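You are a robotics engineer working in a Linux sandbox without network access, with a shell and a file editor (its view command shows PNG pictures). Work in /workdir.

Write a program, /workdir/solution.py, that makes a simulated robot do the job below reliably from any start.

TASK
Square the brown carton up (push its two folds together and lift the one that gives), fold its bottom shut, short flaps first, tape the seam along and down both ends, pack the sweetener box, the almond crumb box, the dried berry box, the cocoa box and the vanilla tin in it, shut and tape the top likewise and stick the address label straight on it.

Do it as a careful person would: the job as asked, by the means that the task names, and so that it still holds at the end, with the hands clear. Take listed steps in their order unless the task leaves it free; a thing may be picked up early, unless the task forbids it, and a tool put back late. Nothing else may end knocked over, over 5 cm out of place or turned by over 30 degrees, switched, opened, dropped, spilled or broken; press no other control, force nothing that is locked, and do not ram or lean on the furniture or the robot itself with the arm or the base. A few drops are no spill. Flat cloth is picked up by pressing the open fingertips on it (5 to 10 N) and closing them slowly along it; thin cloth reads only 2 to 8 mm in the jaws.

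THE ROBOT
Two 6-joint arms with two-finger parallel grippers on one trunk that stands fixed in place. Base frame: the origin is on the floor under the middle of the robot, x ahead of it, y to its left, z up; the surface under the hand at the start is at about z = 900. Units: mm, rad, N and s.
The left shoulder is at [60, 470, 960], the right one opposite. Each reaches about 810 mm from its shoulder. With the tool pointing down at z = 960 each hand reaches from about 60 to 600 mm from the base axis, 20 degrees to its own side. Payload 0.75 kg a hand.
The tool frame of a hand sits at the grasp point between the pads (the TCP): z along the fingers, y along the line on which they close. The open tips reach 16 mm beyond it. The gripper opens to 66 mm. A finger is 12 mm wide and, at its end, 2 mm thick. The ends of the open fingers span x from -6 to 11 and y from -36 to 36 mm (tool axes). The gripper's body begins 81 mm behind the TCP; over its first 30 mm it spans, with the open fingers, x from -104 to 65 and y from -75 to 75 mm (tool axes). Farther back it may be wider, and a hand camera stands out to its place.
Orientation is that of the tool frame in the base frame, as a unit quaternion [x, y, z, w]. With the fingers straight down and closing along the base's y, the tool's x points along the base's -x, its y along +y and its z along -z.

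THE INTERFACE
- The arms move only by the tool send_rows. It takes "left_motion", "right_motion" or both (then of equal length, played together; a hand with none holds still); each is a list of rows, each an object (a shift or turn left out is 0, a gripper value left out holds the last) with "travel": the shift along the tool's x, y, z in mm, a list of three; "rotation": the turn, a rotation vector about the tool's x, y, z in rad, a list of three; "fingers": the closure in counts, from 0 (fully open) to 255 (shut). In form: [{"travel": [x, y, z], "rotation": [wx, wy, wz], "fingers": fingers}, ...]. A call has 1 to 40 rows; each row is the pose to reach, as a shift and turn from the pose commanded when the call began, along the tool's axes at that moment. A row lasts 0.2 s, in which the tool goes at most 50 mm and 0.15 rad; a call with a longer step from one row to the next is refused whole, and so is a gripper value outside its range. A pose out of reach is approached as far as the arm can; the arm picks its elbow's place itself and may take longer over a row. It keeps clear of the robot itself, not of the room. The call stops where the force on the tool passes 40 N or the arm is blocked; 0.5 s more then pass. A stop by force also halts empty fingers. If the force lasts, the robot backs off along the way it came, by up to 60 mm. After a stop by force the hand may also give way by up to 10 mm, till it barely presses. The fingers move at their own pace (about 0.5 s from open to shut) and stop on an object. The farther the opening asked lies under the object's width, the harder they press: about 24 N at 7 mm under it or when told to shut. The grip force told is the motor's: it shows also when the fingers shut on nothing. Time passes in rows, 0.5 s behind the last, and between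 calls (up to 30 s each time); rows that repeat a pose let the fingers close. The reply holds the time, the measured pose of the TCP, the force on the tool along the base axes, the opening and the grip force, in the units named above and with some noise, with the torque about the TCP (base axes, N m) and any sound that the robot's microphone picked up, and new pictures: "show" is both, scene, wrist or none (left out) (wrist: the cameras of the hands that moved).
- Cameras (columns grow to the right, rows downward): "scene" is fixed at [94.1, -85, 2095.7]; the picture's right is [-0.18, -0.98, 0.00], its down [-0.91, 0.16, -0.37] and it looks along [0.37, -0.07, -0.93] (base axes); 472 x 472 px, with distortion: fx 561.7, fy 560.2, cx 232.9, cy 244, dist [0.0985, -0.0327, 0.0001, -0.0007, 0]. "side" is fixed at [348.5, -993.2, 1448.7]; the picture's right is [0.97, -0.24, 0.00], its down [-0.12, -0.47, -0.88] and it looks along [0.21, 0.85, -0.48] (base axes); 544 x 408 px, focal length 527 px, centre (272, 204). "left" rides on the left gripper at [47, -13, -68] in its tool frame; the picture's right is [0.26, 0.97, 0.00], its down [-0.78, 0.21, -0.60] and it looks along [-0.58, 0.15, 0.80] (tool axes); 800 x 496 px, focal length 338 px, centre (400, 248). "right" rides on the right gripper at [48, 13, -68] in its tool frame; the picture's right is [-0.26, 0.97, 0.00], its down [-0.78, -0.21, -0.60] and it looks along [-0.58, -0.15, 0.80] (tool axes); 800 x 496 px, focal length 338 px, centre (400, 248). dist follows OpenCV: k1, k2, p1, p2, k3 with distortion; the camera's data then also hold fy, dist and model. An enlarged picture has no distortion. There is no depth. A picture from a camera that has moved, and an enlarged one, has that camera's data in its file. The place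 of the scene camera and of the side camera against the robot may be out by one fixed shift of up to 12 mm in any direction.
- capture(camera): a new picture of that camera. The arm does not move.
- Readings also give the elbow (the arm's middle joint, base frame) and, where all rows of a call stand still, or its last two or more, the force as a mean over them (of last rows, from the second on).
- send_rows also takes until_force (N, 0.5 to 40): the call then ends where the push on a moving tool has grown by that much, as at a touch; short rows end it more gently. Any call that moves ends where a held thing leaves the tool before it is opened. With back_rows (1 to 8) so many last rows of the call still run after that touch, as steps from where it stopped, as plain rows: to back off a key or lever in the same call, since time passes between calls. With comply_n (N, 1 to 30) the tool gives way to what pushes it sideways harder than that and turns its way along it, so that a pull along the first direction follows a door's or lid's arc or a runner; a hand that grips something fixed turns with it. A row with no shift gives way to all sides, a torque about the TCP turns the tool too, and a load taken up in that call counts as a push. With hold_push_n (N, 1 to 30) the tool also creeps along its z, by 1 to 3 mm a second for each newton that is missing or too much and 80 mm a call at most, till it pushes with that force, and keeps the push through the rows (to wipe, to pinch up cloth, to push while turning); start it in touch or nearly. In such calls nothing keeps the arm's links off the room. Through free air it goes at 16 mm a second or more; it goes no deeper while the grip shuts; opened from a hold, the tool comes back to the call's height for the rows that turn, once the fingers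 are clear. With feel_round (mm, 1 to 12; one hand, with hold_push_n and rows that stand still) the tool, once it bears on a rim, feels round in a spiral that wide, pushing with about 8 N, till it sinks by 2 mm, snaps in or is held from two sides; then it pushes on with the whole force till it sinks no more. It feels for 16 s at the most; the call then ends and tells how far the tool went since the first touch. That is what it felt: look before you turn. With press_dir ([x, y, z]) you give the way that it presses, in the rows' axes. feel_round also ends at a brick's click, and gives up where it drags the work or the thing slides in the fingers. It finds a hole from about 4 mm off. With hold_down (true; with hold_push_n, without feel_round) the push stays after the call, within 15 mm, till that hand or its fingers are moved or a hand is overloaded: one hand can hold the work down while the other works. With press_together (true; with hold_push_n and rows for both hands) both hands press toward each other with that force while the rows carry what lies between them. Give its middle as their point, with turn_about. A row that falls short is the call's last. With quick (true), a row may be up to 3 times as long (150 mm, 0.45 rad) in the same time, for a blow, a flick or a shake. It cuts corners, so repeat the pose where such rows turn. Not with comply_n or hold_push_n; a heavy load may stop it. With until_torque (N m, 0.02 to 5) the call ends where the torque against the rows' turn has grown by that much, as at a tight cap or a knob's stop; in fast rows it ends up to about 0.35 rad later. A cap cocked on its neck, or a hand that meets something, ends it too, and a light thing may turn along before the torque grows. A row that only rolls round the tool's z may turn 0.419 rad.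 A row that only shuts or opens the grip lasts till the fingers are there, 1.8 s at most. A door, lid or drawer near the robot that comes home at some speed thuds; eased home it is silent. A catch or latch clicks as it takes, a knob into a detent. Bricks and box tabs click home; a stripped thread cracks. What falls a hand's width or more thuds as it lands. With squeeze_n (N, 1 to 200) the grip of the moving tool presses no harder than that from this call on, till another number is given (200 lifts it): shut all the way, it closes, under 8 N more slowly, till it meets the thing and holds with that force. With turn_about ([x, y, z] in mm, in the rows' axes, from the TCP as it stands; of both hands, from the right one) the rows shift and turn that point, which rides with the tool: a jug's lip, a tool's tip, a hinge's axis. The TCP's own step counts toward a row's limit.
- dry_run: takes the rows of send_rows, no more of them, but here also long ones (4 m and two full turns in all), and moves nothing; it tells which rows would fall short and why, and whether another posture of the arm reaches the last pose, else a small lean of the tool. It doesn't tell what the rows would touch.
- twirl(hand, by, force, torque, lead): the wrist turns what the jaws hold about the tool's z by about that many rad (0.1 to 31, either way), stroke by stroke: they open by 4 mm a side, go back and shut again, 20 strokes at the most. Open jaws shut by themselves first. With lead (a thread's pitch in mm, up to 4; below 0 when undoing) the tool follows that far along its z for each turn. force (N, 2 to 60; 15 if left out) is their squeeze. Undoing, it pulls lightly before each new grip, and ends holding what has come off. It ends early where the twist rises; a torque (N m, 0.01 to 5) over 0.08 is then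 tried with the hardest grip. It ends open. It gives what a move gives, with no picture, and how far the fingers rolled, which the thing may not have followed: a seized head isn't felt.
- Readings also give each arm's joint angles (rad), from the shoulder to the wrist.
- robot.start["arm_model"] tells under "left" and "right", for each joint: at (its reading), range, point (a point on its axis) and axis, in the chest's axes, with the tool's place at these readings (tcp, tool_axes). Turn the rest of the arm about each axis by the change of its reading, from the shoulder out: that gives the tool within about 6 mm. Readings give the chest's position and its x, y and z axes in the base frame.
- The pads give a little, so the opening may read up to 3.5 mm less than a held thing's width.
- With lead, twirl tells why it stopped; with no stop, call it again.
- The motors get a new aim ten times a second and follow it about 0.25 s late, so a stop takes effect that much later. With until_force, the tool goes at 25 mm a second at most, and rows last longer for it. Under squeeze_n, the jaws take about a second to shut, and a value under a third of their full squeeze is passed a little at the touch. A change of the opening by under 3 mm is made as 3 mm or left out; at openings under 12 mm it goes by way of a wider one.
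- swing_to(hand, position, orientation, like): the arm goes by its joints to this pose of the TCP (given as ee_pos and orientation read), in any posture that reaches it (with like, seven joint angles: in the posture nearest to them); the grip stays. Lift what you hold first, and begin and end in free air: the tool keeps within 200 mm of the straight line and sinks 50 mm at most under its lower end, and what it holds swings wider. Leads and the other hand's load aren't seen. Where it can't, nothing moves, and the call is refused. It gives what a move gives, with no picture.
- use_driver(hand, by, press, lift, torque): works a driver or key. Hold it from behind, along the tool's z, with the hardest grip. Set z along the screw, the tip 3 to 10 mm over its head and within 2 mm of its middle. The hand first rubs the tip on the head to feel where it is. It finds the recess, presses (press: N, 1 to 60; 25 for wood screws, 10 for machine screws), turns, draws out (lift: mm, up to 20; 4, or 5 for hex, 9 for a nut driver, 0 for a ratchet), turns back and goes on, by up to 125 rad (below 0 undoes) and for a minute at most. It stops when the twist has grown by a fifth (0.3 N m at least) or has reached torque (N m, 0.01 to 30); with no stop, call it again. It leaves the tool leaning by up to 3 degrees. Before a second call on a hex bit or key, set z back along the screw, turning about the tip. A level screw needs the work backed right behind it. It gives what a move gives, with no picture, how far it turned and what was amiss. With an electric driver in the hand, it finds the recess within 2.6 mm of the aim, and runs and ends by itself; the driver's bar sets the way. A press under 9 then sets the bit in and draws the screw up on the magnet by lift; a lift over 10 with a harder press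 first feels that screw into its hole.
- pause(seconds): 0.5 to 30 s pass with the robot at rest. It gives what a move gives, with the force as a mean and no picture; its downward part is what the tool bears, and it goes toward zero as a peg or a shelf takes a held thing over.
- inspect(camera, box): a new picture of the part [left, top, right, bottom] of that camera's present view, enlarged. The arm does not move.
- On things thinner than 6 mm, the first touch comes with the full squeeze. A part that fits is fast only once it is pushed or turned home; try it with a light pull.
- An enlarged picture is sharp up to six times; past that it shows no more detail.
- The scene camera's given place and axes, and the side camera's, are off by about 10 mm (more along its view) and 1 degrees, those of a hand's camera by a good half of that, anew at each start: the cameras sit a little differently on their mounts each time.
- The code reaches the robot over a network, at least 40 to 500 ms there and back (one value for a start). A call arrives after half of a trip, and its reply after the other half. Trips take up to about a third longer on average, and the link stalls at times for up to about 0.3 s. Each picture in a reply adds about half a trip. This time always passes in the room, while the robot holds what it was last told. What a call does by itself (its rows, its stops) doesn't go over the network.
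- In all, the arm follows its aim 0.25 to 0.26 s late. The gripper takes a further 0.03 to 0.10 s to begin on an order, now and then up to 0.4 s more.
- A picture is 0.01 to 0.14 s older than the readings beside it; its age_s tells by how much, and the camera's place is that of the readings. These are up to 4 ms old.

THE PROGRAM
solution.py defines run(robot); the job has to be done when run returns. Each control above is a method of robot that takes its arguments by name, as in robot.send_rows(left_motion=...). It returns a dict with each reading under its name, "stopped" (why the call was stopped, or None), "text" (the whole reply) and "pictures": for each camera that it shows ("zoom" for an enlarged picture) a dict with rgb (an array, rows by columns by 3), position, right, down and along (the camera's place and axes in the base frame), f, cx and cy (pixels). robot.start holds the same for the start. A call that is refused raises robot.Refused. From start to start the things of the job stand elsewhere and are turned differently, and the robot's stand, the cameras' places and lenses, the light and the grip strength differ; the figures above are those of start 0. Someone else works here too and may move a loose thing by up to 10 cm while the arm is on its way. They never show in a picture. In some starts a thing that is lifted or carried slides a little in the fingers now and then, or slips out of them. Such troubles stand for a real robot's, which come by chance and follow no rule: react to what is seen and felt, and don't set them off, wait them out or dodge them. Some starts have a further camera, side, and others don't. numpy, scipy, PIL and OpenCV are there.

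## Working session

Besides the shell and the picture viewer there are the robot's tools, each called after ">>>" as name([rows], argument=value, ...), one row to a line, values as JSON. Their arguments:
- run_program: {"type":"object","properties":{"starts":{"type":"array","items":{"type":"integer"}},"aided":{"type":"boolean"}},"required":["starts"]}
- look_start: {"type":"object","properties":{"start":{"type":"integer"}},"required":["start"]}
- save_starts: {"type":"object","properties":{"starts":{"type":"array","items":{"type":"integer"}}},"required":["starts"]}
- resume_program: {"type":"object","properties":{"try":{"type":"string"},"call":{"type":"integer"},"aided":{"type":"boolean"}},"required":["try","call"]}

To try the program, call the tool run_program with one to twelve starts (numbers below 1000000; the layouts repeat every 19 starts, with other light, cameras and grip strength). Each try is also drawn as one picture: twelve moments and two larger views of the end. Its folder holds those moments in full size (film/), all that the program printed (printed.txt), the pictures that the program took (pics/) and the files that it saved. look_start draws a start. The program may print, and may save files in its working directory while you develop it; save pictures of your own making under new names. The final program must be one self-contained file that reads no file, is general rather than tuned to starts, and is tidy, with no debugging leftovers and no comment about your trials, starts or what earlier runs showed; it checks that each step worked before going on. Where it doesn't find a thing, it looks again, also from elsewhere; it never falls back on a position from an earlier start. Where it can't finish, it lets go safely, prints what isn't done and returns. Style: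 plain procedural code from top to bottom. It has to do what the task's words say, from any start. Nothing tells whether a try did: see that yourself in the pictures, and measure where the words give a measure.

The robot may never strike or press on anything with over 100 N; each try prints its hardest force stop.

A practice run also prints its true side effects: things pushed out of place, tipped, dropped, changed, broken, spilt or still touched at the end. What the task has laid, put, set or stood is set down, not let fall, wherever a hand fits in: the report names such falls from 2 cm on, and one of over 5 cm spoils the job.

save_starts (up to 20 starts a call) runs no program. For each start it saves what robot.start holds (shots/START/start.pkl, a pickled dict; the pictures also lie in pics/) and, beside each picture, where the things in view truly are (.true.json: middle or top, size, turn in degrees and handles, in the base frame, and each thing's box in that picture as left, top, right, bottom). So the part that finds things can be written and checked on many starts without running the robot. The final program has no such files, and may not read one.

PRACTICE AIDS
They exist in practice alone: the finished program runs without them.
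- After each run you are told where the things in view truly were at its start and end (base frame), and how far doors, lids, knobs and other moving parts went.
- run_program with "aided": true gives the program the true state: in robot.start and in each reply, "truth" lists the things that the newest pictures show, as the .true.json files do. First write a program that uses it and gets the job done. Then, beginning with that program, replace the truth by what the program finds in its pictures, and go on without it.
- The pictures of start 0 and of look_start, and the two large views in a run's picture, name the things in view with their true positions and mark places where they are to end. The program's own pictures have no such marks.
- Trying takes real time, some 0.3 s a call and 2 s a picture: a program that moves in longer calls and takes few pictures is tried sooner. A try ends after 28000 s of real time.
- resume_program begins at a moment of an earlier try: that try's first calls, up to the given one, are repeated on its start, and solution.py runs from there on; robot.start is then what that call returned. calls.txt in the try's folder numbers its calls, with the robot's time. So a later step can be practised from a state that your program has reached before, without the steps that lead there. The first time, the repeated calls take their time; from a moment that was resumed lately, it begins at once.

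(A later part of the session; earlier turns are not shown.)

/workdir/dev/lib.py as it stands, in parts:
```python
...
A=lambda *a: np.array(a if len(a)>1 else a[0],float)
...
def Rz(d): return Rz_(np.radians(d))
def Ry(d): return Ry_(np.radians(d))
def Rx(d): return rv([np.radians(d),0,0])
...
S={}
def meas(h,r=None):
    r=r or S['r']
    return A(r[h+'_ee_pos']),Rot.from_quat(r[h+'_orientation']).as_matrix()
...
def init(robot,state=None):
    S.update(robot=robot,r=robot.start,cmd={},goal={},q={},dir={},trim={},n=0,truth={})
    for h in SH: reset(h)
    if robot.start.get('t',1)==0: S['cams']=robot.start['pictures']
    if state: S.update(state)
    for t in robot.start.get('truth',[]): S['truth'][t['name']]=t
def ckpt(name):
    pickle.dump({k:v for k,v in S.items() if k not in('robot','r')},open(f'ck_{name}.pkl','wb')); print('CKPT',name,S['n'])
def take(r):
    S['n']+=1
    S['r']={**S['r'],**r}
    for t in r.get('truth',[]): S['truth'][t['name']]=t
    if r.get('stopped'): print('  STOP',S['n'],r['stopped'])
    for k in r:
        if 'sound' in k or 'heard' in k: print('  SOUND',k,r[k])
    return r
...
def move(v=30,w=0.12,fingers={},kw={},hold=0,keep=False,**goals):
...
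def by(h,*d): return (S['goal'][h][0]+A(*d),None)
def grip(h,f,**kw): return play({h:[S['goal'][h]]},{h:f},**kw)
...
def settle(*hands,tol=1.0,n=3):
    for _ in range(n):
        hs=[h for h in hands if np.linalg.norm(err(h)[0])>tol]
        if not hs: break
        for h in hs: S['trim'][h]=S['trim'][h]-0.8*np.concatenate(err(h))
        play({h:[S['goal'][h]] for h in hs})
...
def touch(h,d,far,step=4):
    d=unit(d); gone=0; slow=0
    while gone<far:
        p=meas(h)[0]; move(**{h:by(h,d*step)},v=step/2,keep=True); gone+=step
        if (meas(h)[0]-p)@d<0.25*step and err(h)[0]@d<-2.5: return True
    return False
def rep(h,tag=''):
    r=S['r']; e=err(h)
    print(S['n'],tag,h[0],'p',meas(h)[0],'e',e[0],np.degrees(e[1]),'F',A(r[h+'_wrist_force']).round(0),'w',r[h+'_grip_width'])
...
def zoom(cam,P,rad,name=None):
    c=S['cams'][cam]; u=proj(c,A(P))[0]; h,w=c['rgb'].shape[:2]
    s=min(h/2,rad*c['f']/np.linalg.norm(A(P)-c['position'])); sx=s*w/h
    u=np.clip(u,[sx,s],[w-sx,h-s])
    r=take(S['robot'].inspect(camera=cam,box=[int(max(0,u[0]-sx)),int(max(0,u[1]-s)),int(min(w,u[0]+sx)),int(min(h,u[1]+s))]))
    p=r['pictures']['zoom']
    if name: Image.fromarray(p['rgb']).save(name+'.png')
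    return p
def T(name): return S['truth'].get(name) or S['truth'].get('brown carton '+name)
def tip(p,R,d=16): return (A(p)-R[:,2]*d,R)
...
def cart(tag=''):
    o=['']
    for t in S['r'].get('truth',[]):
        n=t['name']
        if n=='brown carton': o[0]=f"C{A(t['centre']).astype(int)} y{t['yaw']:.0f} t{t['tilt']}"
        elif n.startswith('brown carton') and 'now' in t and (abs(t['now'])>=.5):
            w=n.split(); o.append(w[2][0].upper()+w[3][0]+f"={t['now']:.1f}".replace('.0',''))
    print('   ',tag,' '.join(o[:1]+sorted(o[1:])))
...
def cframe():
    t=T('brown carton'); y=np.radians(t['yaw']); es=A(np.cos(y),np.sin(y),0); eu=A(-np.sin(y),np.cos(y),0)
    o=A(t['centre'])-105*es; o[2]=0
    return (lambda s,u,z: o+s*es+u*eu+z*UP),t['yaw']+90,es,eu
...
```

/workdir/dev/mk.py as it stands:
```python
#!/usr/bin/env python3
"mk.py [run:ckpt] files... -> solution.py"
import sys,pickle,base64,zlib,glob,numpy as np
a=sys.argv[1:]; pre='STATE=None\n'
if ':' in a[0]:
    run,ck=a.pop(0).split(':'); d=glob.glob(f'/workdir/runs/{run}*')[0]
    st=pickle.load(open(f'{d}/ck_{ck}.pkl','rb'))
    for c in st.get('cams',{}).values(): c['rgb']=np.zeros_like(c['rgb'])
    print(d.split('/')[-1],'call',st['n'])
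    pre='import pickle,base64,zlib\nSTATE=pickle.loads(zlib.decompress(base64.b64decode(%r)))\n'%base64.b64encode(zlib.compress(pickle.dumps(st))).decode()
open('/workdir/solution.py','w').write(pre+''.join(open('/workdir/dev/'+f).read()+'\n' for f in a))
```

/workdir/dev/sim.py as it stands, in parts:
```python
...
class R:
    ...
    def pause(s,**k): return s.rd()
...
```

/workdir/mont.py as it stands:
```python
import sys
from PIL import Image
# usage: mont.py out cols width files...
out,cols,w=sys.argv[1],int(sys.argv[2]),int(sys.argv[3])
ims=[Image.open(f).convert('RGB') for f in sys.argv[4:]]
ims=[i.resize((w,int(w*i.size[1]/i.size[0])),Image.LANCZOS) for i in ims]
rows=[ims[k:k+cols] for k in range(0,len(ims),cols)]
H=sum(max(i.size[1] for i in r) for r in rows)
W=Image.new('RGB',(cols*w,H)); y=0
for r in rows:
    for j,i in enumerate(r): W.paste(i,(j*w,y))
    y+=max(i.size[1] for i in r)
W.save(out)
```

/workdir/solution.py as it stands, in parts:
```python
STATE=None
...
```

>>> run_program(starts=[16], aided=true)

```text
start 16: the program ran to its end; ended at 49 s after 35 calls; force stops 0; side effects: parcel left is still touched; parcel back bottom is still touched; parcel front bottom is still touched; picture: runs/014_start16/film.png
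truly, at the start (base frame, mm): brown carton middle [475.0, -195.0, 902.0], turned -90.0 degrees; sweetener box middle [560.0, 120.0, 932.0], turned -90.0 degrees; brown carton inside top [432.0, -195.0, 976.0], turned -90.0 degrees; almond crumb box middle [560.0, 40.0, 932.0], turned -90.0 degrees; dried berry box middle [385.0, 175.0, 931.0], turned -90.0 degrees; cocoa box middle [385.0, 265.0, 931.0], turned -90.0 degrees; vanilla tin middle [400.0, 80.0, 934.0], turned -90.0 degrees; address label middle [521.0, 250.0, 989.0], turned -90.0 degrees; brown carton left bottom flap middle [393.0, -162.0, 908.0], turned to 0.0 degrees (shut 90.0, open 0.0); brown carton front bottom flap middle [389.0, -195.0, 902.0], turned to 0.0 degrees (shut 90.0, open 0.0); brown carton left wall middle [475.0, -162.0, 908.0], turned to 2.0 degrees (shut 90.0, open 0.0); brown carton back bottom flap middle [389.0, -340.0, 911.0], turned to 0.0 degrees (shut 90.0, open 0.0); brown carton left top flap middle [556.0, -162.0, 908.0], turned to 0.0 degrees (shut 90.0, open 0.0); brown carton right bottom flap middle [393.0, -373.0, 904.0], turned to -0.0 degrees (shut 90.0, open 0.0); brown carton front top flap middle [560.0, -195.0, 902.0], turned to 0.0 degrees (shut 90.0, open 0.0); brown carton back wall middle [475.0, -340.0, 911.0], turned to 178.0 degrees (shut 90.0, open 0.0)
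truly, at the end (base frame, mm): brown carton middle [498.0, -185.0, 902.0], turned -78.0 degrees; sweetener box middle [560.0, 120.0, 932.0], turned -90.0 degrees; brown carton inside top [457.0, -194.0, 976.0], turned -78.0 degrees; almond crumb box middle [560.0, 40.0, 932.0], turned -90.0 degrees; dried berry box middle [385.0, 175.0, 931.0], turned -90.0 degrees; cocoa box middle [385.0, 265.0, 931.0], turned -90.0 degrees; vanilla tin middle [400.0, 80.0, 934.0], turned -90.0 degrees; address label middle [521.0, 250.0, 989.0], turned -90.0 degrees; brown carton left wall middle [492.0, -153.0, 911.0], turned to 4.7 degrees (shut 90.0, open 0.0); brown carton back bottom flap middle [444.0, -344.0, 920.0], turned to -4.4 degrees (shut 90.0, open 0.0); brown carton left bottom flap middle [412.0, -170.0, 911.0], turned to 0.0 degrees (shut 90.0, open 0.0); brown carton front bottom flap middle [415.0, -203.0, 902.0], turned to 0.1 degrees (shut 90.0, open 0.0); brown carton right bottom flap middle [455.0, -376.0, 908.0], turned to -0.0 degrees (shut 90.0, open 0.0); brown carton back wall middle [527.0, -327.0, 917.0], turned to 175.4 degrees (shut 90.0, open 0.0); brown carton left top flap middle [571.0, -137.0, 911.0], turned to 0.0 degrees (shut 90.0, open 0.0); brown carton right wall middle [534.0, -359.0, 908.0], turned to 4.7 degrees (shut 90.0, open 0.0)
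truly, parts that move: brown carton left bottom flap turns from 90 (shut) to 0 (open) degrees: 0 at the start, 0 to 0 on the way, 0 at the end; brown carton front bottom flap turns from 90 (shut) to 0 (open) degrees: 0 at the start, 0 to 0.1 on the way, 0.1 at the end; brown carton left wall turns from 90 (shut) to 0 (open) degrees: 2 at the start, 2 to 4.7 on the way, 4.7 at the end; brown carton back bottom flap turns from 90 (shut) to 0 (open) degrees: 0 at the start, -4.4 to 0 on the way, -4.4 at the end; brown carton left top flap turns from 90 (shut) to 0 (open) degrees: 0 at the start, 0 to 0 on the way, 0 at the end; brown carton right bottom flap turns from 90 (shut) to 0 (open) degrees: -0 at the start, -0 to -0 on the way, -0 at the end; brown carton front top flap turns from 90 (shut) to 0 (open) degrees: 0 at the start, 0 to 0 on the way, 0 at the end; brown carton back wall turns from 90 (shut) to 0 (open) degrees: 178 at the start, 175.4 to 178 on the way, 175.4 at the end
[475. -90.   0.] 0.0
(13, 'board') 548.2914047118062
10 top l p [443.7 -91.7 922.2] e [3.5 0.  8.9] [-1.2 -0.4  0.3] F [ 0. -2.  7.] w 0.0
11 press l p [446.7 -94.3 921.9] e [ 6.5 -2.6 20.6] [-2.4 -1.3  0.4] F [ 1. -2. 10.] w 0.0
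17 table r p [ 337.8 -265.2  937. ] e [-0.3  2.8  8.6] [ 0.6 -0.8  0.3] F [-8. -3. 15.] w 65.0
22  r p [ 339.7 -267.8  941. ] e [ 1.6  0.2 -0.5] [-0.2  0.  -0.2] F [ 0. -0. -6.] w 65.9
     C[ 476 -197  902] y-90 t0 Bw=178 Lw=2
CKPT a 22
25  r p [ 348.8 -267.2  943.5] e [1.7 0.8 2. ] [ 0.6 -0.3 -0.3] F [-3. -5.  0.] w 65.9
     C[ 476 -197  902] y-90 t0 Bw=178 Lw=2
26  r p [ 356.9 -266.7  941.9] e [0.8 1.3 0.4] [ 0.3  0.1 -0.3] F [-6. -6. -0.] w 65.9
     C[ 476 -197  902] y-90 t0 Bw=178 Lw=2
27  r p [ 365.3 -267.   941.4] e [ 0.2  1.  -0.1] [ 0.3  0.2 -0.4] F [-6. -6.  0.] w 65.9
     C[ 479 -195  902] y-88 t0 Bb=-1.3 Bw=178 Lw=2
30  r p [ 377.7 -266.8  941.3] e [ 0.6  1.2 -0.2] [ 0.1  0.1 -0.4] F [-6. -5.  1.] w 65.9
     C[ 484 -193  902] y-86 t0 Bb=-2.1 Bw=178 Lw=2 Rw=2
31  r p [ 388.8 -268.3  941.8] e [-0.3 -0.3  0.3] [ 0.3  0.3 -0.5] F [-6. -5. -1.] w 65.9
     C[ 489 -190  902] y-83 t0 Bb=-2.7 Bw=178 Lw=2 Rw=2
32  r p [ 399.5 -267.2  941. ] e [-1.6  0.8 -0.5] [ 0.2  0.4 -0.2] F [-10.  -6.   1.] w 65.9
     C[ 494 -188  902] y-81 t0 Bb=-3.5 Bw=177.9 Lw=2.2 Rw=2.1
33  r p [ 411.4 -265.7  941.1] e [-1.7  2.3 -0.4] [0.3 0.4 0.1] F [-10.  -6.   1.] w 65.9
     C[ 496 -187  902] y-80 t0 Bb=-4.4 Bw=176.7 Lw=3.4 Rw=3.4
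34  r p [ 422.9 -264.7  941.2] e [-2.2  3.3 -0.3] [-0.2  0.1  0.4] F [-10.  -4.   2.] w 65.9
     C[ 498 -185  902] y-78 t0 Bb=-4.4 Bw=175.4 Lw=4.7 Rw=4.6
```

```bash
cd /workdir && python3 mont.py pics/m.png 2 700 runs/014_start16/{s0,s1,w1,s2}.png
```

```text
(no output)
```

View /workdir/pics/m.png

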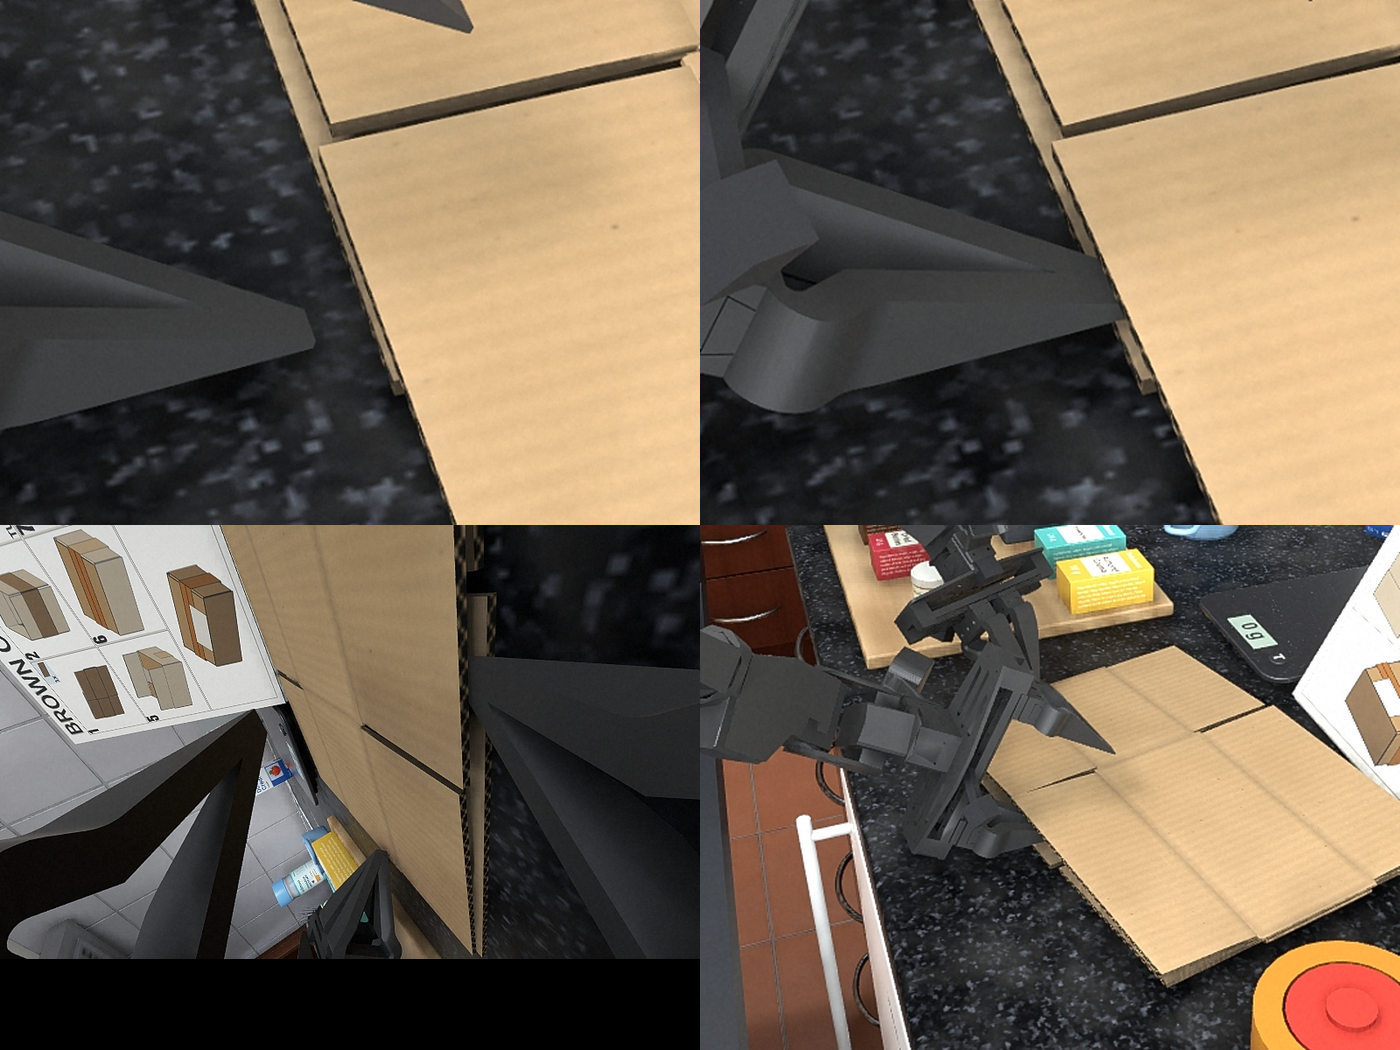

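```bash
cd /workdir/dev && cat >> lib.py <<'E'
def auto(robot,state=None):
    "begin from a resumed call without a checkpoint"
    init(robot,state)
E
cat > e9.py <<'E'
def run(robot):
    init(robot,STATE)
    C,a,es,eu=cframe()
    move(right=by('right',*(eu*87)),v=6,keep=True); rep('right'); cart()
    ckpt('in')
    move(left=by('left',0,0,40))
    cart('left off')
    for k in range(6):
        move(right=by('right',0,0,10),v=4,keep=True); rep('right'); cart()
    zoom('side',C(178,-60,905),200,'s2')
    for k in range(3):
        move(right=by('right',0,0,-20),v=4,keep=True); rep('right'); cart()
E
./mk.py 014:a lib.py e9.py
```

```text
014_start16 call 22
```

>>> resume_program(try="014_start16", call=22, aided=true)

```text
start 16: the program ran to its end; ended at 54 s after 12 calls; force stops 0; side effects: parcel back bottom is still touched; picture: runs/015_start16/film.png
truly, at the start (base frame, mm): brown carton middle [475.0, -195.0, 902.0], turned -90.0 degrees; sweetener box middle [560.0, 120.0, 932.0], turned -90.0 degrees; brown carton inside top [432.0, -195.0, 976.0], turned -90.0 degrees; almond crumb box middle [560.0, 40.0, 932.0], turned -90.0 degrees; dried berry box middle [385.0, 175.0, 931.0], turned -90.0 degrees; cocoa box middle [385.0, 265.0, 931.0], turned -90.0 degrees; vanilla tin middle [400.0, 80.0, 934.0], turned -90.0 degrees; address label middle [521.0, 250.0, 989.0], turned -90.0 degrees; brown carton left bottom flap middle [393.0, -162.0, 908.0], turned to 0.0 degrees (shut 90.0, open 0.0); brown carton front bottom flap middle [389.0, -195.0, 902.0], turned to 0.0 degrees (shut 90.0, open 0.0); brown carton left wall middle [475.0, -162.0, 908.0], turned to 2.0 degrees (shut 90.0, open 0.0); brown carton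 back bottom flap middle [389.0, -340.0, 911.0], turned to 0.0 degrees (shut 90.0, open 0.0); brown carton left top flap middle [556.0, -162.0, 908.0], turned to 0.0 degrees (shut 90.0, open 0.0); brown carton right bottom flap middle [393.0, -373.0, 904.0], turned to -0.0 degrees (shut 90.0, open 0.0); brown carton front top flap middle [560.0, -195.0, 902.0], turned to 0.0 degrees (shut 90.0, open 0.0); brown carton back wall middle [475.0, -340.0, 911.0], turned to 178.0 degrees (shut 90.0, open 0.0)
truly, at the end (base frame, mm): brown carton middle [510.0, -181.0, 902.0], turned -79.0 degrees; sweetener box middle [560.0, 120.0, 932.0], turned -90.0 degrees; brown carton inside top [469.0, -189.0, 976.0], turned -79.0 degrees; almond crumb box middle [560.0, 40.0, 932.0], turned -90.0 degrees; dried berry box middle [385.0, 175.0, 931.0], turned -90.0 degrees; cocoa box middle [385.0, 265.0, 931.0], turned -90.0 degrees; vanilla tin middle [400.0, 80.0, 934.0], turned -90.0 degrees; address label middle [521.0, 250.0, 989.0], turned -90.0 degrees; brown carton back bottom flap middle [454.0, -339.0, 920.0], turned to -1.6 degrees (shut 90.0, open 0.0); brown carton left bottom flap middle [425.0, -164.0, 912.0], turned to 0.0 degrees (shut 90.0, open 0.0); brown carton left wall middle [504.0, -149.0, 912.0], turned to 5.3 degrees (shut 90.0, open 0.0); brown carton front bottom flap middle [427.0, -197.0, 902.0], turned to 0.0 degrees (shut 90.0, open 0.0); brown carton right bottom flap middle [463.0, -370.0, 908.0], turned to -0.0 degrees (shut 90.0, open 0.0); brown carton back wall middle [537.0, -323.0, 919.0], turned to 174.7 degrees (shut 90.0, open 0.0); brown carton right wall middle [543.0, -356.0, 908.0], turned to 5.3 degrees (shut 90.0, open 0.0);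 brown carton left top flap middle [584.0, -134.0, 912.0], turned to -0.2 degrees (shut 90.0, open 0.0)
truly, parts that move: brown carton left bottom flap turns from 90 (shut) to 0 (open) degrees: 0 at the start, 0 to 0 on the way, 0 at the end; brown carton front bottom flap turns from 90 (shut) to 0 (open) degrees: 0 at the start, 0 to 0.1 on the way, 0 at the end; brown carton left wall turns from 90 (shut) to 0 (open) degrees: 2 at the start, 2 to 6.5 on the way, 5.3 at the end; brown carton back bottom flap turns from 90 (shut) to 0 (open) degrees: 0 at the start, -4.3 to 0 on the way, -1.6 at the end; brown carton left top flap turns from 90 (shut) to 0 (open) degrees: 0 at the start, -0.2 to 0 on the way, -0.2 at the end; brown carton right bottom flap turns from 90 (shut) to 0 (open) degrees: -0 at the start, -0 to -0 on the way, -0 at the end; brown carton front top flap turns from 90 (shut) to 0 (open) degrees: 0 at the start, 0 to 0 on the way, 0 at the end; brown carton back wall turns from 90 (shut) to 0 (open) degrees: 178 at the start, 173.5 to 178 on the way, 174.7 at the end
23  r p [ 422.9 -267.1  941.2] e [-2.2  0.9 -0.3] [ 0.3  0.2 -0. ] F [-9. -5.  1.] w 65.9
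     C[ 500 -184  902] y-77 t0 Bb=-4.3 Bw=176 Lw=4 Rw=4
CKPT in 23
    left off C[ 500 -181  902] y-77 t0 Bb=-3.1 Bw=175.3 Lw=4.7 Rw=4.7
25  r p [ 425.5 -266.   951.7] e [0.4 2.  0.2] [ 0.2 -0.1 -0.1] F [-2.  1. -5.] w 65.9
     C[ 500 -181  907] y-77 t3 Bb=-2.8 Bw=175.2 Lw=4.8 Rw=4.8
26  r p [ 426.  -265.8  960.8] e [ 0.9  2.2 -0.7] [ 0.2 -0.1  0. ] F [-1.  1. -6.] w 65.9
     C[ 500 -181  911] y-77 t5 Bb=-2.7 Bw=175 Lw=5 Rw=5
27  r p [ 425.6 -266.2  971.1] e [ 0.5  1.8 -0.4] [ 0.2 -0.1  0. ] F [-1.  1. -7.] w 65.9
     C[ 501 -181  915] y-77 t5 Bb=-2.5 Bw=173.9 Lw=6.1 Rw=6.1
28  r p [ 425.5 -266.2  980.9] e [ 0.4  1.8 -0.6] [ 0.2 -0.1  0. ] F [-1.  0. -6.] w 65.9
     C[ 502 -181  920] y-76 t7 Bb=-2.4 Bw=173.8 Lw=6.2 Rw=6.2
29  r p [ 426.7 -266.8  991.4] e [ 1.6  1.2 -0.1] [ 0.2 -0.1  0. ] F [-1.  1. -6.] w 65.9
     C[ 503 -181  926] y-75 t9 Bb=-2.3 Bw=173.8 Lw=6.2 Rw=6.2
30  r p [ 427.2 -267.9 1001.1] e [ 2.1  0.1 -0.4] [-0.   0.  -0.5] F [-0. -0. -7.] w 65.9
     C[ 504 -181  931] y-75 t12 Bb=-2.4 Bw=173.8 Lw=6.2 Rw=6.2
32  r p [ 426.2 -269.4  982.2] e [ 1.1 -1.4  0.7] [ 0.4 -0.2 -0.5] F [1. 1. 3.] w 65.9
     C[ 504 -180  919] y-76 t7 Bb=-2.4 Bw=173.5 Lw=6.5 Rw=6.5
33  r p [ 426.2 -268.6  962.3] e [ 1.1 -0.6  0.8] [ 0.6 -0.2 -0.3] F [1. 1. 4.] w 65.9
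     C[ 507 -179  909] y-76 t3 Bb=-2.3 Bw=173.6 Lw=6.4 Rw=6.4
34  r p [ 426.8 -268.1  943.3] e [ 1.7 -0.1  1.8] [ 0.4  0.  -0.2] F [0. 1. 4.] w 65.9
     C[ 510 -181  902] y-79 t0 Bb=-1.6 Bw=174.7 Lw=5.3 Rw=5.3
```

```bash
cd /workdir/dev && cat > e9.py <<'E'
def run(robot):
    init(robot,STATE)
    C,a,es,eu=cframe()
    move(left=by('left',0,20,40))
    grip('right',255); rep('right'); cart('pinch')
    p,R=S['goal']['right']
    loc=A((p-C(0,0,0))@es,(p-C(0,0,0))@eu); print('tcp s,u',loc)
    R1=Rz(-a)@R; o=A(440,-55,0)
    p1=o+A(loc[1],-loc[0],p[2])
    move(right=(p1,R1),v=8,w=.03); settle('right'); rep('right'); cart('moved')
    RL=S['goal']['left'][1]
    C,a,es,eu=cframe()
    move(left=[tip(C(-15,-40,950),RL),tip(C(-15,-40,915),RL)]); touch('left',-UP,30); 
    move(left=(meas('left')[0]+A(0,0,2),None)); settle('left'); move(left=by('left',*(es*13)),v=4,keep=True); rep('left'); cart()
    ckpt('held')
    print(T('back wall'),T('back bottom flap'))
    for th in [10,20,30,45,60,75,90,100]:
        t=np.radians(th)
        move(right=(p1+es*145*(np.cos(t)-1)-es*3+UP*(145*np.sin(t)-12),None),v=8,keep=True); rep('right',th); cart()
        if th==20: zoom('side',C(178,-60,905),200,'s1')
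    ckpt('sq')
    zoom('side',C(100,-60,960),200,'s2')
    p,R=S['goal']['right']
    grip('right',150); cart('open')
    move(right=by('right',*(-R[:,2]*70)),v=10); cart('out')
    take(robot.pause(seconds=5)); cart()
    zoom('side',C(100,-60,960),200,'s3')
E
./mk.py 015:in lib.py e9.py
```

```text
015_start16 call 23
```

>>> resume_program(try="015_start16", call=23, aided=true)

```text
start 16: the program ran to its end; ended at 87 s after 30 calls; force stops 0; side effects: none; picture: runs/016_start16/film.png
truly, at the start (base frame, mm): brown carton middle [475.0, -195.0, 902.0], turned -90.0 degrees; sweetener box middle [560.0, 120.0, 932.0], turned -90.0 degrees; brown carton inside top [432.0, -195.0, 976.0], turned -90.0 degrees; almond crumb box middle [560.0, 40.0, 932.0], turned -90.0 degrees; dried berry box middle [385.0, 175.0, 931.0], turned -90.0 degrees; cocoa box middle [385.0, 265.0, 931.0], turned -90.0 degrees; vanilla tin middle [400.0, 80.0, 934.0], turned -90.0 degrees; address label middle [521.0, 250.0, 989.0], turned -90.0 degrees; brown carton left bottom flap middle [393.0, -162.0, 908.0], turned to 0.0 degrees (shut 90.0, open 0.0); brown carton front bottom flap middle [389.0, -195.0, 902.0], turned to 0.0 degrees (shut 90.0, open 0.0); brown carton left wall middle [475.0, -162.0, 908.0], turned to 2.0 degrees (shut 90.0, open 0.0); brown carton back bottom flap middle [389.0, -340.0, 911.0], turned to 0.0 degrees (shut 90.0, open 0.0); brown carton left top flap middle [556.0, -162.0, 908.0], turned to 0.0 degrees (shut 90.0, open 0.0); brown carton right bottom flap middle [393.0, -373.0, 904.0], turned to -0.0 degrees (shut 90.0, open 0.0); brown carton front top flap middle [560.0, -195.0, 902.0], turned to 0.0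 degrees (shut 90.0, open 0.0); brown carton back wall middle [475.0, -340.0, 911.0], turned to 178.0 degrees (shut 90.0, open 0.0)
truly, at the end (base frame, mm): brown carton middle [437.0, -176.0, 902.0], turned -104.0 degrees; sweetener box middle [560.0, 120.0, 932.0], turned -90.0 degrees; brown carton inside top [396.0, -166.0, 976.0], turned -104.0 degrees; almond crumb box middle [560.0, 40.0, 932.0], turned -90.0 degrees; dried berry box middle [385.0, 175.0, 931.0], turned -90.0 degrees; cocoa box middle [385.0, 265.0, 931.0], turned -90.0 degrees; vanilla tin middle [400.0, 80.0, 934.0], turned -90.0 degrees; address label middle [521.0, 250.0, 989.0], turned -90.0 degrees; brown carton left bottom flap middle [371.0, -107.0, 951.0], turned to 0.0 degrees (shut 90.0, open 0.0); brown carton left wall middle [449.0, -128.0, 951.0], turned to 39.5 degrees (shut 90.0, open 0.0); brown carton front bottom flap middle [354.0, -155.0, 902.0], turned to 0.5 degrees (shut 90.0, open 0.0); brown carton left top flap middle [528.0, -147.0, 952.0], turned to -1.3 degrees (shut 90.0, open 0.0); brown carton front top flap middle [519.0, -197.0, 903.0], turned to 1.2 degrees (shut 90.0, open 0.0); pastry board middle [470.0, 165.0, 907.0], turned -90.0 degrees; brown carton back bottom flap middle [327.0, -264.0, 1005.0], turned to -11.2 degrees (shut 90.0, open 0.0); brown carton back wall middle [409.0, -285.0, 998.0], turned to 140.5 degrees (shut 90.0, open 0.0)
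truly, parts that move: brown carton left bottom flap turns from 90 (shut) to 0 (open) degrees: 0 at the start, 0 to 0 on the way, 0 at the end; brown carton front bottom flap turns from 90 (shut) to 0 (open) degrees: 0 at the start, 0 to 0.5 on the way, 0.5 at the end; brown carton left wall turns from 90 (shut) to 0 (open) degrees: 2 at the start, 2 to 95.2 on the way, 39.5 at the end; brown carton back bottom flap turns from 90 (shut) to 0 (open) degrees: 0 at the start, -24.4 to 0 on the way, -11.2 at the end; brown carton left top flap turns from 90 (shut) to 0 (open) degrees: 0 at the start, -2.3 to 0 on the way, -1.3 at the end; brown carton right bottom flap turns from 90 (shut) to 0 (open) degrees: -0 at the start, -0 to -0 on the way, -0 at the end; brown carton front top flap turns from 90 (shut) to 0 (open) degrees: 0 at the start, 0 to 2.2 on the way, 1.2 at the end; brown carton back wall turns from 90 (shut) to 0 (open) degrees: 178 at the start, 84.8 to 178 on the way, 140.5 at the end
  944.2] e [1.3 1.9 2.7] [ 0.1 -0.5  0.4] F [-4. -1.  0.] w 3.4
    pinch C[ 515 -182  910] y-82 t5 Bb=-18.2 Bw=178 Lt=-0.8 Lw=2 Rw=2
tcp s,u [170.  -91.8]
29  r p [ 347.2 -225.3  938.9] e [-1.  -0.3 -2.6] [-0.5  0.4  0.1] F [ 4.  3. -3.] w 3.4
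    moved C[ 453 -162  905] y-95 t3 Bb=-21.8 Bw=178 Lt=-1.5 Lw=2 Rw=2
39  l p [420.5 -39.7 920.5] e [1.1 1.  3. ] [-0.  -0.1  0.1] F [-8. 12.  1.] w 0.0
     C[ 453 -164  905] y-95 t3 Bb=-22.2 Bw=178 Lt=-1.6 Lw=2 Rw=2
CKPT held 39
{'name': 'brown carton back wall', 'centre': [440.0, -308.0, 914.0], 'moves': 'turns', 'axis': [-0.99, 0.09, 0.05], 'pivot': [430.0, -413.0, 912.0], 'now': 178.0, 'shut_open': [90.0, 0.0]} {'name': 'brown carton back bottom flap', 'centre': [359.0, -301.0, 932.0], 'handles': [[330.0, -332.0, 944.0]], 'moves': 'turns', 'axis': [-0.09, -1.0, 0.0], 'pivot': [392.0, -304.0, 917.0], 'now': -22.2, 'shut_open': [90.0, 0.0]}
40 10 r p [ 347.8 -225.1  950.2] e [-0.8 -5.3 -4.5] [-1.1  0.6 -0.8] F [ 1. -5. -7.] w 3.1
     C[ 453 -165  908] y-96 t4 Bb=-22.4 Bw=176.4 Lt=-2.3 Lw=3.6 Rw=3.6
41 20 r p [ 349.4 -221.   973.6] e [ 0.2 -7.7 -5.5] [-1.4  0.8 -1.2] F [ 0. -6. -6.] w 2.9
     C[ 453 -165  910] y-96 t4 Bb=-22.6 Bw=168.4 Lt=-2.3 Lw=11.6 Rw=11.6
43 30 r p [ 352.5 -213.1  997.9] e [  2.4 -10.4  -4.1] [-1.3  0.7 -1.5] F [ 2. -5. -6.] w 2.9
     C[ 453 -165  910] y-96 t5 Bb=-22.9 Bw=159.2 Lt=-2.1 Lw=20.8 Rw=20.8
44 45 r p [ 355.8 -189.6 1031.4] e [ 3.7 -9.9 -0.6] [-0.7  0.  -1.7] F [ -2. -12.  -2.] w 2.9
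     C[ 453 -165  908] y-97 t4 Bb=-22.9 Bw=141.9 Lt=-1.4 Lw=38.1 Rw=38.1
45 60 r p [ 358.3 -160.1 1054.6] e [  3.6 -10.3  -0.5] [-0.6 -0.3 -1.4] F [ -1. -11.   0.] w 3.2
     C[ 454 -164  907] y-97 t3 Bb=-22.9 Bw=126.4 Ft=2.2 Lt=-1.4 Lw=53.6
46 75 r p [ 361.5 -122.2 1071.9] e [ 3.7 -7.2  2.3] [-0.5 -0.3 -0.8] F [ -2. -10.  -0.] w 3.2
     C[ 455 -165  906] y-97 t2 Bb=-24.1 Bw=108.6 Ft=1.3 Lt=-1.4 Lw=71.4
47 90 r p [ 365.1  -84.2 1077.6] e [ 4.  -6.6  3.1] [-0.5 -0.4 -0.6] F [ -2. -12.  -2.] w 3.2
     C[ 455 -167  906] y-96 t2 Bb=-24.4 Bt=-1.3 Bw=92.3 Ft=1.3 Lt=-1.3 Lw=87.7
48 100 r p [ 368.2  -64.5 1076.4] e [  4.9 -12.    4.1] [-0.6 -0.4 -1.6] F [ -5. -18.  -0.] w 3.2
     C[ 454 -167  906] y-97 t2 Bb=-24.4 Bt=-1.3 Bw=84.9 Ft=1.3 Lt=-1.3 Lw=95.1
CKPT sq 48
    open C[ 437 -176  902] y-104 t0 Bb=-11.2 Bw=140.5 Fb=0.5 Ft=1.2 Lt=-1.3 Lw=39.5
    out C[ 437 -176  902] y-104 t0 Bb=-11.2 Bw=140.5 Fb=0.5 Ft=1.2 Lt=-1.3 Lw=39.5
     C[ 437 -176  902] y-104 t0 Bb=-11.2 Bw=140.5 Fb=0.5 Ft=1.2 Lt=-1.3 Lw=39.5
```

```bash
cd /workdir/dev && cat > e9.py <<'E'
def run(robot):
    init(robot,STATE)
    C,a,es,eu=cframe()
    take(robot.pause(seconds=30)); cart(); rep('right')
    p0=S['goal']['right'][0]
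    def at(th):
        t=np.radians(th); t0=np.radians(100)
        return p0+es*145*(np.cos(t)-np.cos(t0))+UP*145*(np.sin(t)-np.sin(t0))
    for th in [85,70]:
        move(right=(at(th),None),v=8,keep=True); rep('right',th); cart()
    grip('right',150); cart('open')
    move(right=by('right',*(-S['goal']['right'][1][:,2]*70)),v=10); cart('out')
    take(robot.pause(seconds=20)); cart()
E
./mk.py 016:sq lib.py e9.py; cd ..; python3 mont.py pics/m.png 3 600 runs/016_start16/{s1,s2,s3}.png
```

```text
016_start16 call 48
```

>>> resume_program(try="016_start16", call=48, aided=true)

```text
start 16: the program ran to its end; ended at 135 s after 6 calls; force stops 0; side effects: parcel back bottom is still touched; parcel left is still touched; picture: runs/017_start16/film.png
truly, at the start (base frame, mm): brown carton middle [475.0, -195.0, 902.0], turned -90.0 degrees; sweetener box middle [560.0, 120.0, 932.0], turned -90.0 degrees; brown carton inside top [432.0, -195.0, 976.0], turned -90.0 degrees; almond crumb box middle [560.0, 40.0, 932.0], turned -90.0 degrees; dried berry box middle [385.0, 175.0, 931.0], turned -90.0 degrees; cocoa box middle [385.0, 265.0, 931.0], turned -90.0 degrees; vanilla tin middle [400.0, 80.0, 934.0], turned -90.0 degrees; address label middle [521.0, 250.0, 989.0], turned -90.0 degrees; brown carton left bottom flap middle [393.0, -162.0, 908.0], turned to 0.0 degrees (shut 90.0, open 0.0); brown carton front bottom flap middle [389.0, -195.0, 902.0], turned to 0.0 degrees (shut 90.0, open 0.0); brown carton left wall middle [475.0, -162.0, 908.0], turned to 2.0 degrees (shut 90.0, open 0.0); brown carton back bottom flap middle [389.0, -340.0, 911.0], turned to 0.0 degrees (shut 90.0, open 0.0); brown carton left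 top flap middle [556.0, -162.0, 908.0], turned to 0.0 degrees (shut 90.0, open 0.0); brown carton right bottom flap middle [393.0, -373.0, 904.0], turned to -0.0 degrees (shut 90.0, open 0.0); brown carton front top flap middle [560.0, -195.0, 902.0], turned to 0.0 degrees (shut 90.0, open 0.0); brown carton back wall middle [475.0, -340.0, 911.0], turned to 178.0 degrees (shut 90.0, open 0.0)
truly, at the end (base frame, mm): brown carton middle [383.0, -161.0, 921.0], turned -107.0 degrees; sweetener box middle [560.0, 120.0, 932.0], turned -90.0 degrees; brown carton inside top [356.0, -153.0, 1002.0], turned -107.0 degrees; almond crumb box middle [560.0, 40.0, 932.0], turned -90.0 degrees; dried berry box middle [385.0, 175.0, 931.0], turned -90.0 degrees; cocoa box middle [385.0, 265.0, 931.0], turned -90.0 degrees; vanilla tin middle [400.0, 80.0, 934.0], turned -90.0 degrees; address label middle [521.0, 250.0, 989.0], turned -90.0 degrees; brown carton left wall middle [415.0, -95.0, 987.0], turned to 62.0 degrees (shut 90.0, open 0.0); brown carton back bottom flap middle [307.0, -209.0, 1073.0], turned to -12.1 degrees (shut 90.0, open 0.0); brown carton left bottom flap middle [339.0, -72.0, 1001.0], turned to 0.9 degrees (shut 90.0, open 0.0); brown carton left top flap middle [492.0, -117.0, 973.0], turned to -1.3 degrees (shut 90.0, open 0.0); brown carton front bottom flap middle [303.0, -136.0, 936.0], turned to 0.1 degrees (shut 90.0, open 0.0); brown carton front top flap middle [463.0, -185.0, 907.0], turned to 1.4 degrees (shut 90.0, open 0.0); brown carton back wall middle [385.0, -232.0, 1051.0], turned to 118.0 degrees (shut 90.0, open 0.0); brown carton right bottom flap middle [276.0, -275.0, 999.0], turned to -0.0 degrees (shut 90.0, open 0.0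)
truly, parts that move: brown carton left bottom flap turns from 90 (shut) to 0 (open) degrees: 0 at the start, 0 to 0.9 on the way, 0.9 at the end; brown carton front bottom flap turns from 90 (shut) to 0 (open) degrees: 0 at the start, 0 to 0.1 on the way, 0.1 at the end; brown carton left wall turns from 90 (shut) to 0 (open) degrees: 2 at the start, 2 to 95.3 on the way, 62 at the end; brown carton back bottom flap turns from 90 (shut) to 0 (open) degrees: 0 at the start, -24.7 to 0 on the way, -12.1 at the end; brown carton left top flap turns from 90 (shut) to 0 (open) degrees: 0 at the start, -2.3 to 0 on the way, -1.3 at the end; brown carton right bottom flap turns from 90 (shut) to 0 (open) degrees: -0 at the start, -0 to -0 on the way, -0 at the end; brown carton front top flap turns from 90 (shut) to 0 (open) degrees: 0 at the start, 0 to 2.2 on the way, 1.4 at the end; brown carton back wall turns from 90 (shut) to 0 (open) degrees: 178 at the start, 84.7 to 178 on the way, 118 at the end
     C[ 455 -167  906] y-98 t2 Bb=-24.5 Bt=-1.3 Bw=84.7 Ft=1.3 Lb=0.8 Lt=-1.3 Lw=95.3
49  r p [ 368.9  -62.8 1076.1] e [  5.6 -10.3   3.8] [-0.5 -0.3 -1.6] F [-2. -9.  1.] w 3.4
50 85 r p [ 360.7  -93.8 1075.6] e [ 2.  -3.8  1.7] [-0.3 -0.6 -0.1] F [ 4. 10.  4.] w 3.4
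     C[ 453 -171  904] y-96 t1 Bb=-24.7 Bt=-1.3 Bw=93.7 Ft=1.3 Lb=0.9 Lt=-1.3 Lw=86.3
51 70 r p [ 355.9 -129.2 1068.4] e [ 1.8 -2.5  2.6] [ 0.3 -0.8 -0.3] F [3. 7. 4.] w 3.2
     C[ 452 -170  902] y-97 t0 Bb=-24.6 Bw=107.7 Ft=1.3 Lb=0.9 Lt=-1.3 Lw=72.3
    open C[ 448 -171  903] y-99 t1 Bb=-11.9 Bw=111.4 Ft=1.4 Lb=0.9 Lt=-1.3 Lw=68.6
    out C[ 385 -161  919] y-106 t9 Bb=-12.1 Bw=118 Ft=1.4 Lb=0.9 Lt=-1.3 Lw=62
     C[ 383 -161  921] y-107 t10 Bb=-12.1 Bw=118 Ft=1.4 Lb=0.9 Lt=-1.3 Lw=62
```

View /workdir/pics/m.png

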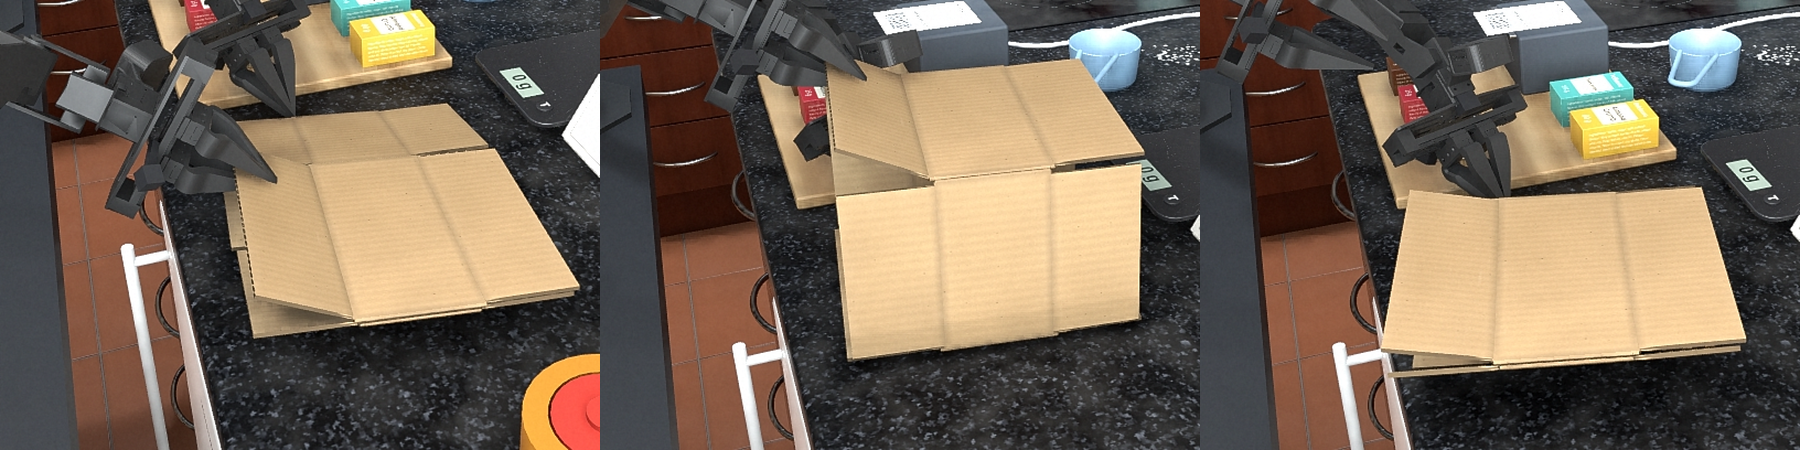

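```bash
cd /workdir/dev && cat > e9.py <<'E'
def run(robot):
    init(robot,STATE)
    C,a,es,eu=cframe()
    p0=S['goal']['right'][0]; R0=S['goal']['right'][1]
    def at(th):
        t=np.radians(th); t0=np.radians(100)
        return p0+es*145*(np.cos(t)-np.cos(t0))+UP*145*(np.sin(t)-np.sin(t0))
    move(right=(at(85),None),v=8,keep=True); cart()
    move(right=(at(55)*[1,1,0]+A(0,0,1110),None),v=8,keep=True); cart('hang')
    move(left=by('left',-60,120,120),v=20); cart('hang')
    take(robot.pause(seconds=10)); cart('hang 10s')
    # level the hand about the hinge line
    p=A(350,-230,1130); R=Ry(-24)@R0
    move(right=(p,R),v=15,w=.06); cart('level'); print(T('back wall')['centre'],T('back bottom flap')['pivot'])
    ckpt('hang')
    zoom('side',A(400,-200,1050),200,'s1')
    R=Rx(-50)@R
    move(right=(A(350,-260,1180),R),v=15,w=.06); cart('rolled'); print(T('back wall')['centre'],T('back bottom flap')['pivot'])
    zoom('side',A(400,-200,1050),200,'s2')
    for k in range(9):
        move(right=by('right',0,0,-18),v=6,keep=True); rep('right'); cart()
    zoom('side',A(400,-200,1000),200,'s3')
    move(right=by('right',0,0,150),v=10); cart('hang')
    take(robot.pause(seconds=10)); cart('hang 10s')
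E
./mk.py 016:sq lib.py e9.py
```

```text
016_start16 call 48
```

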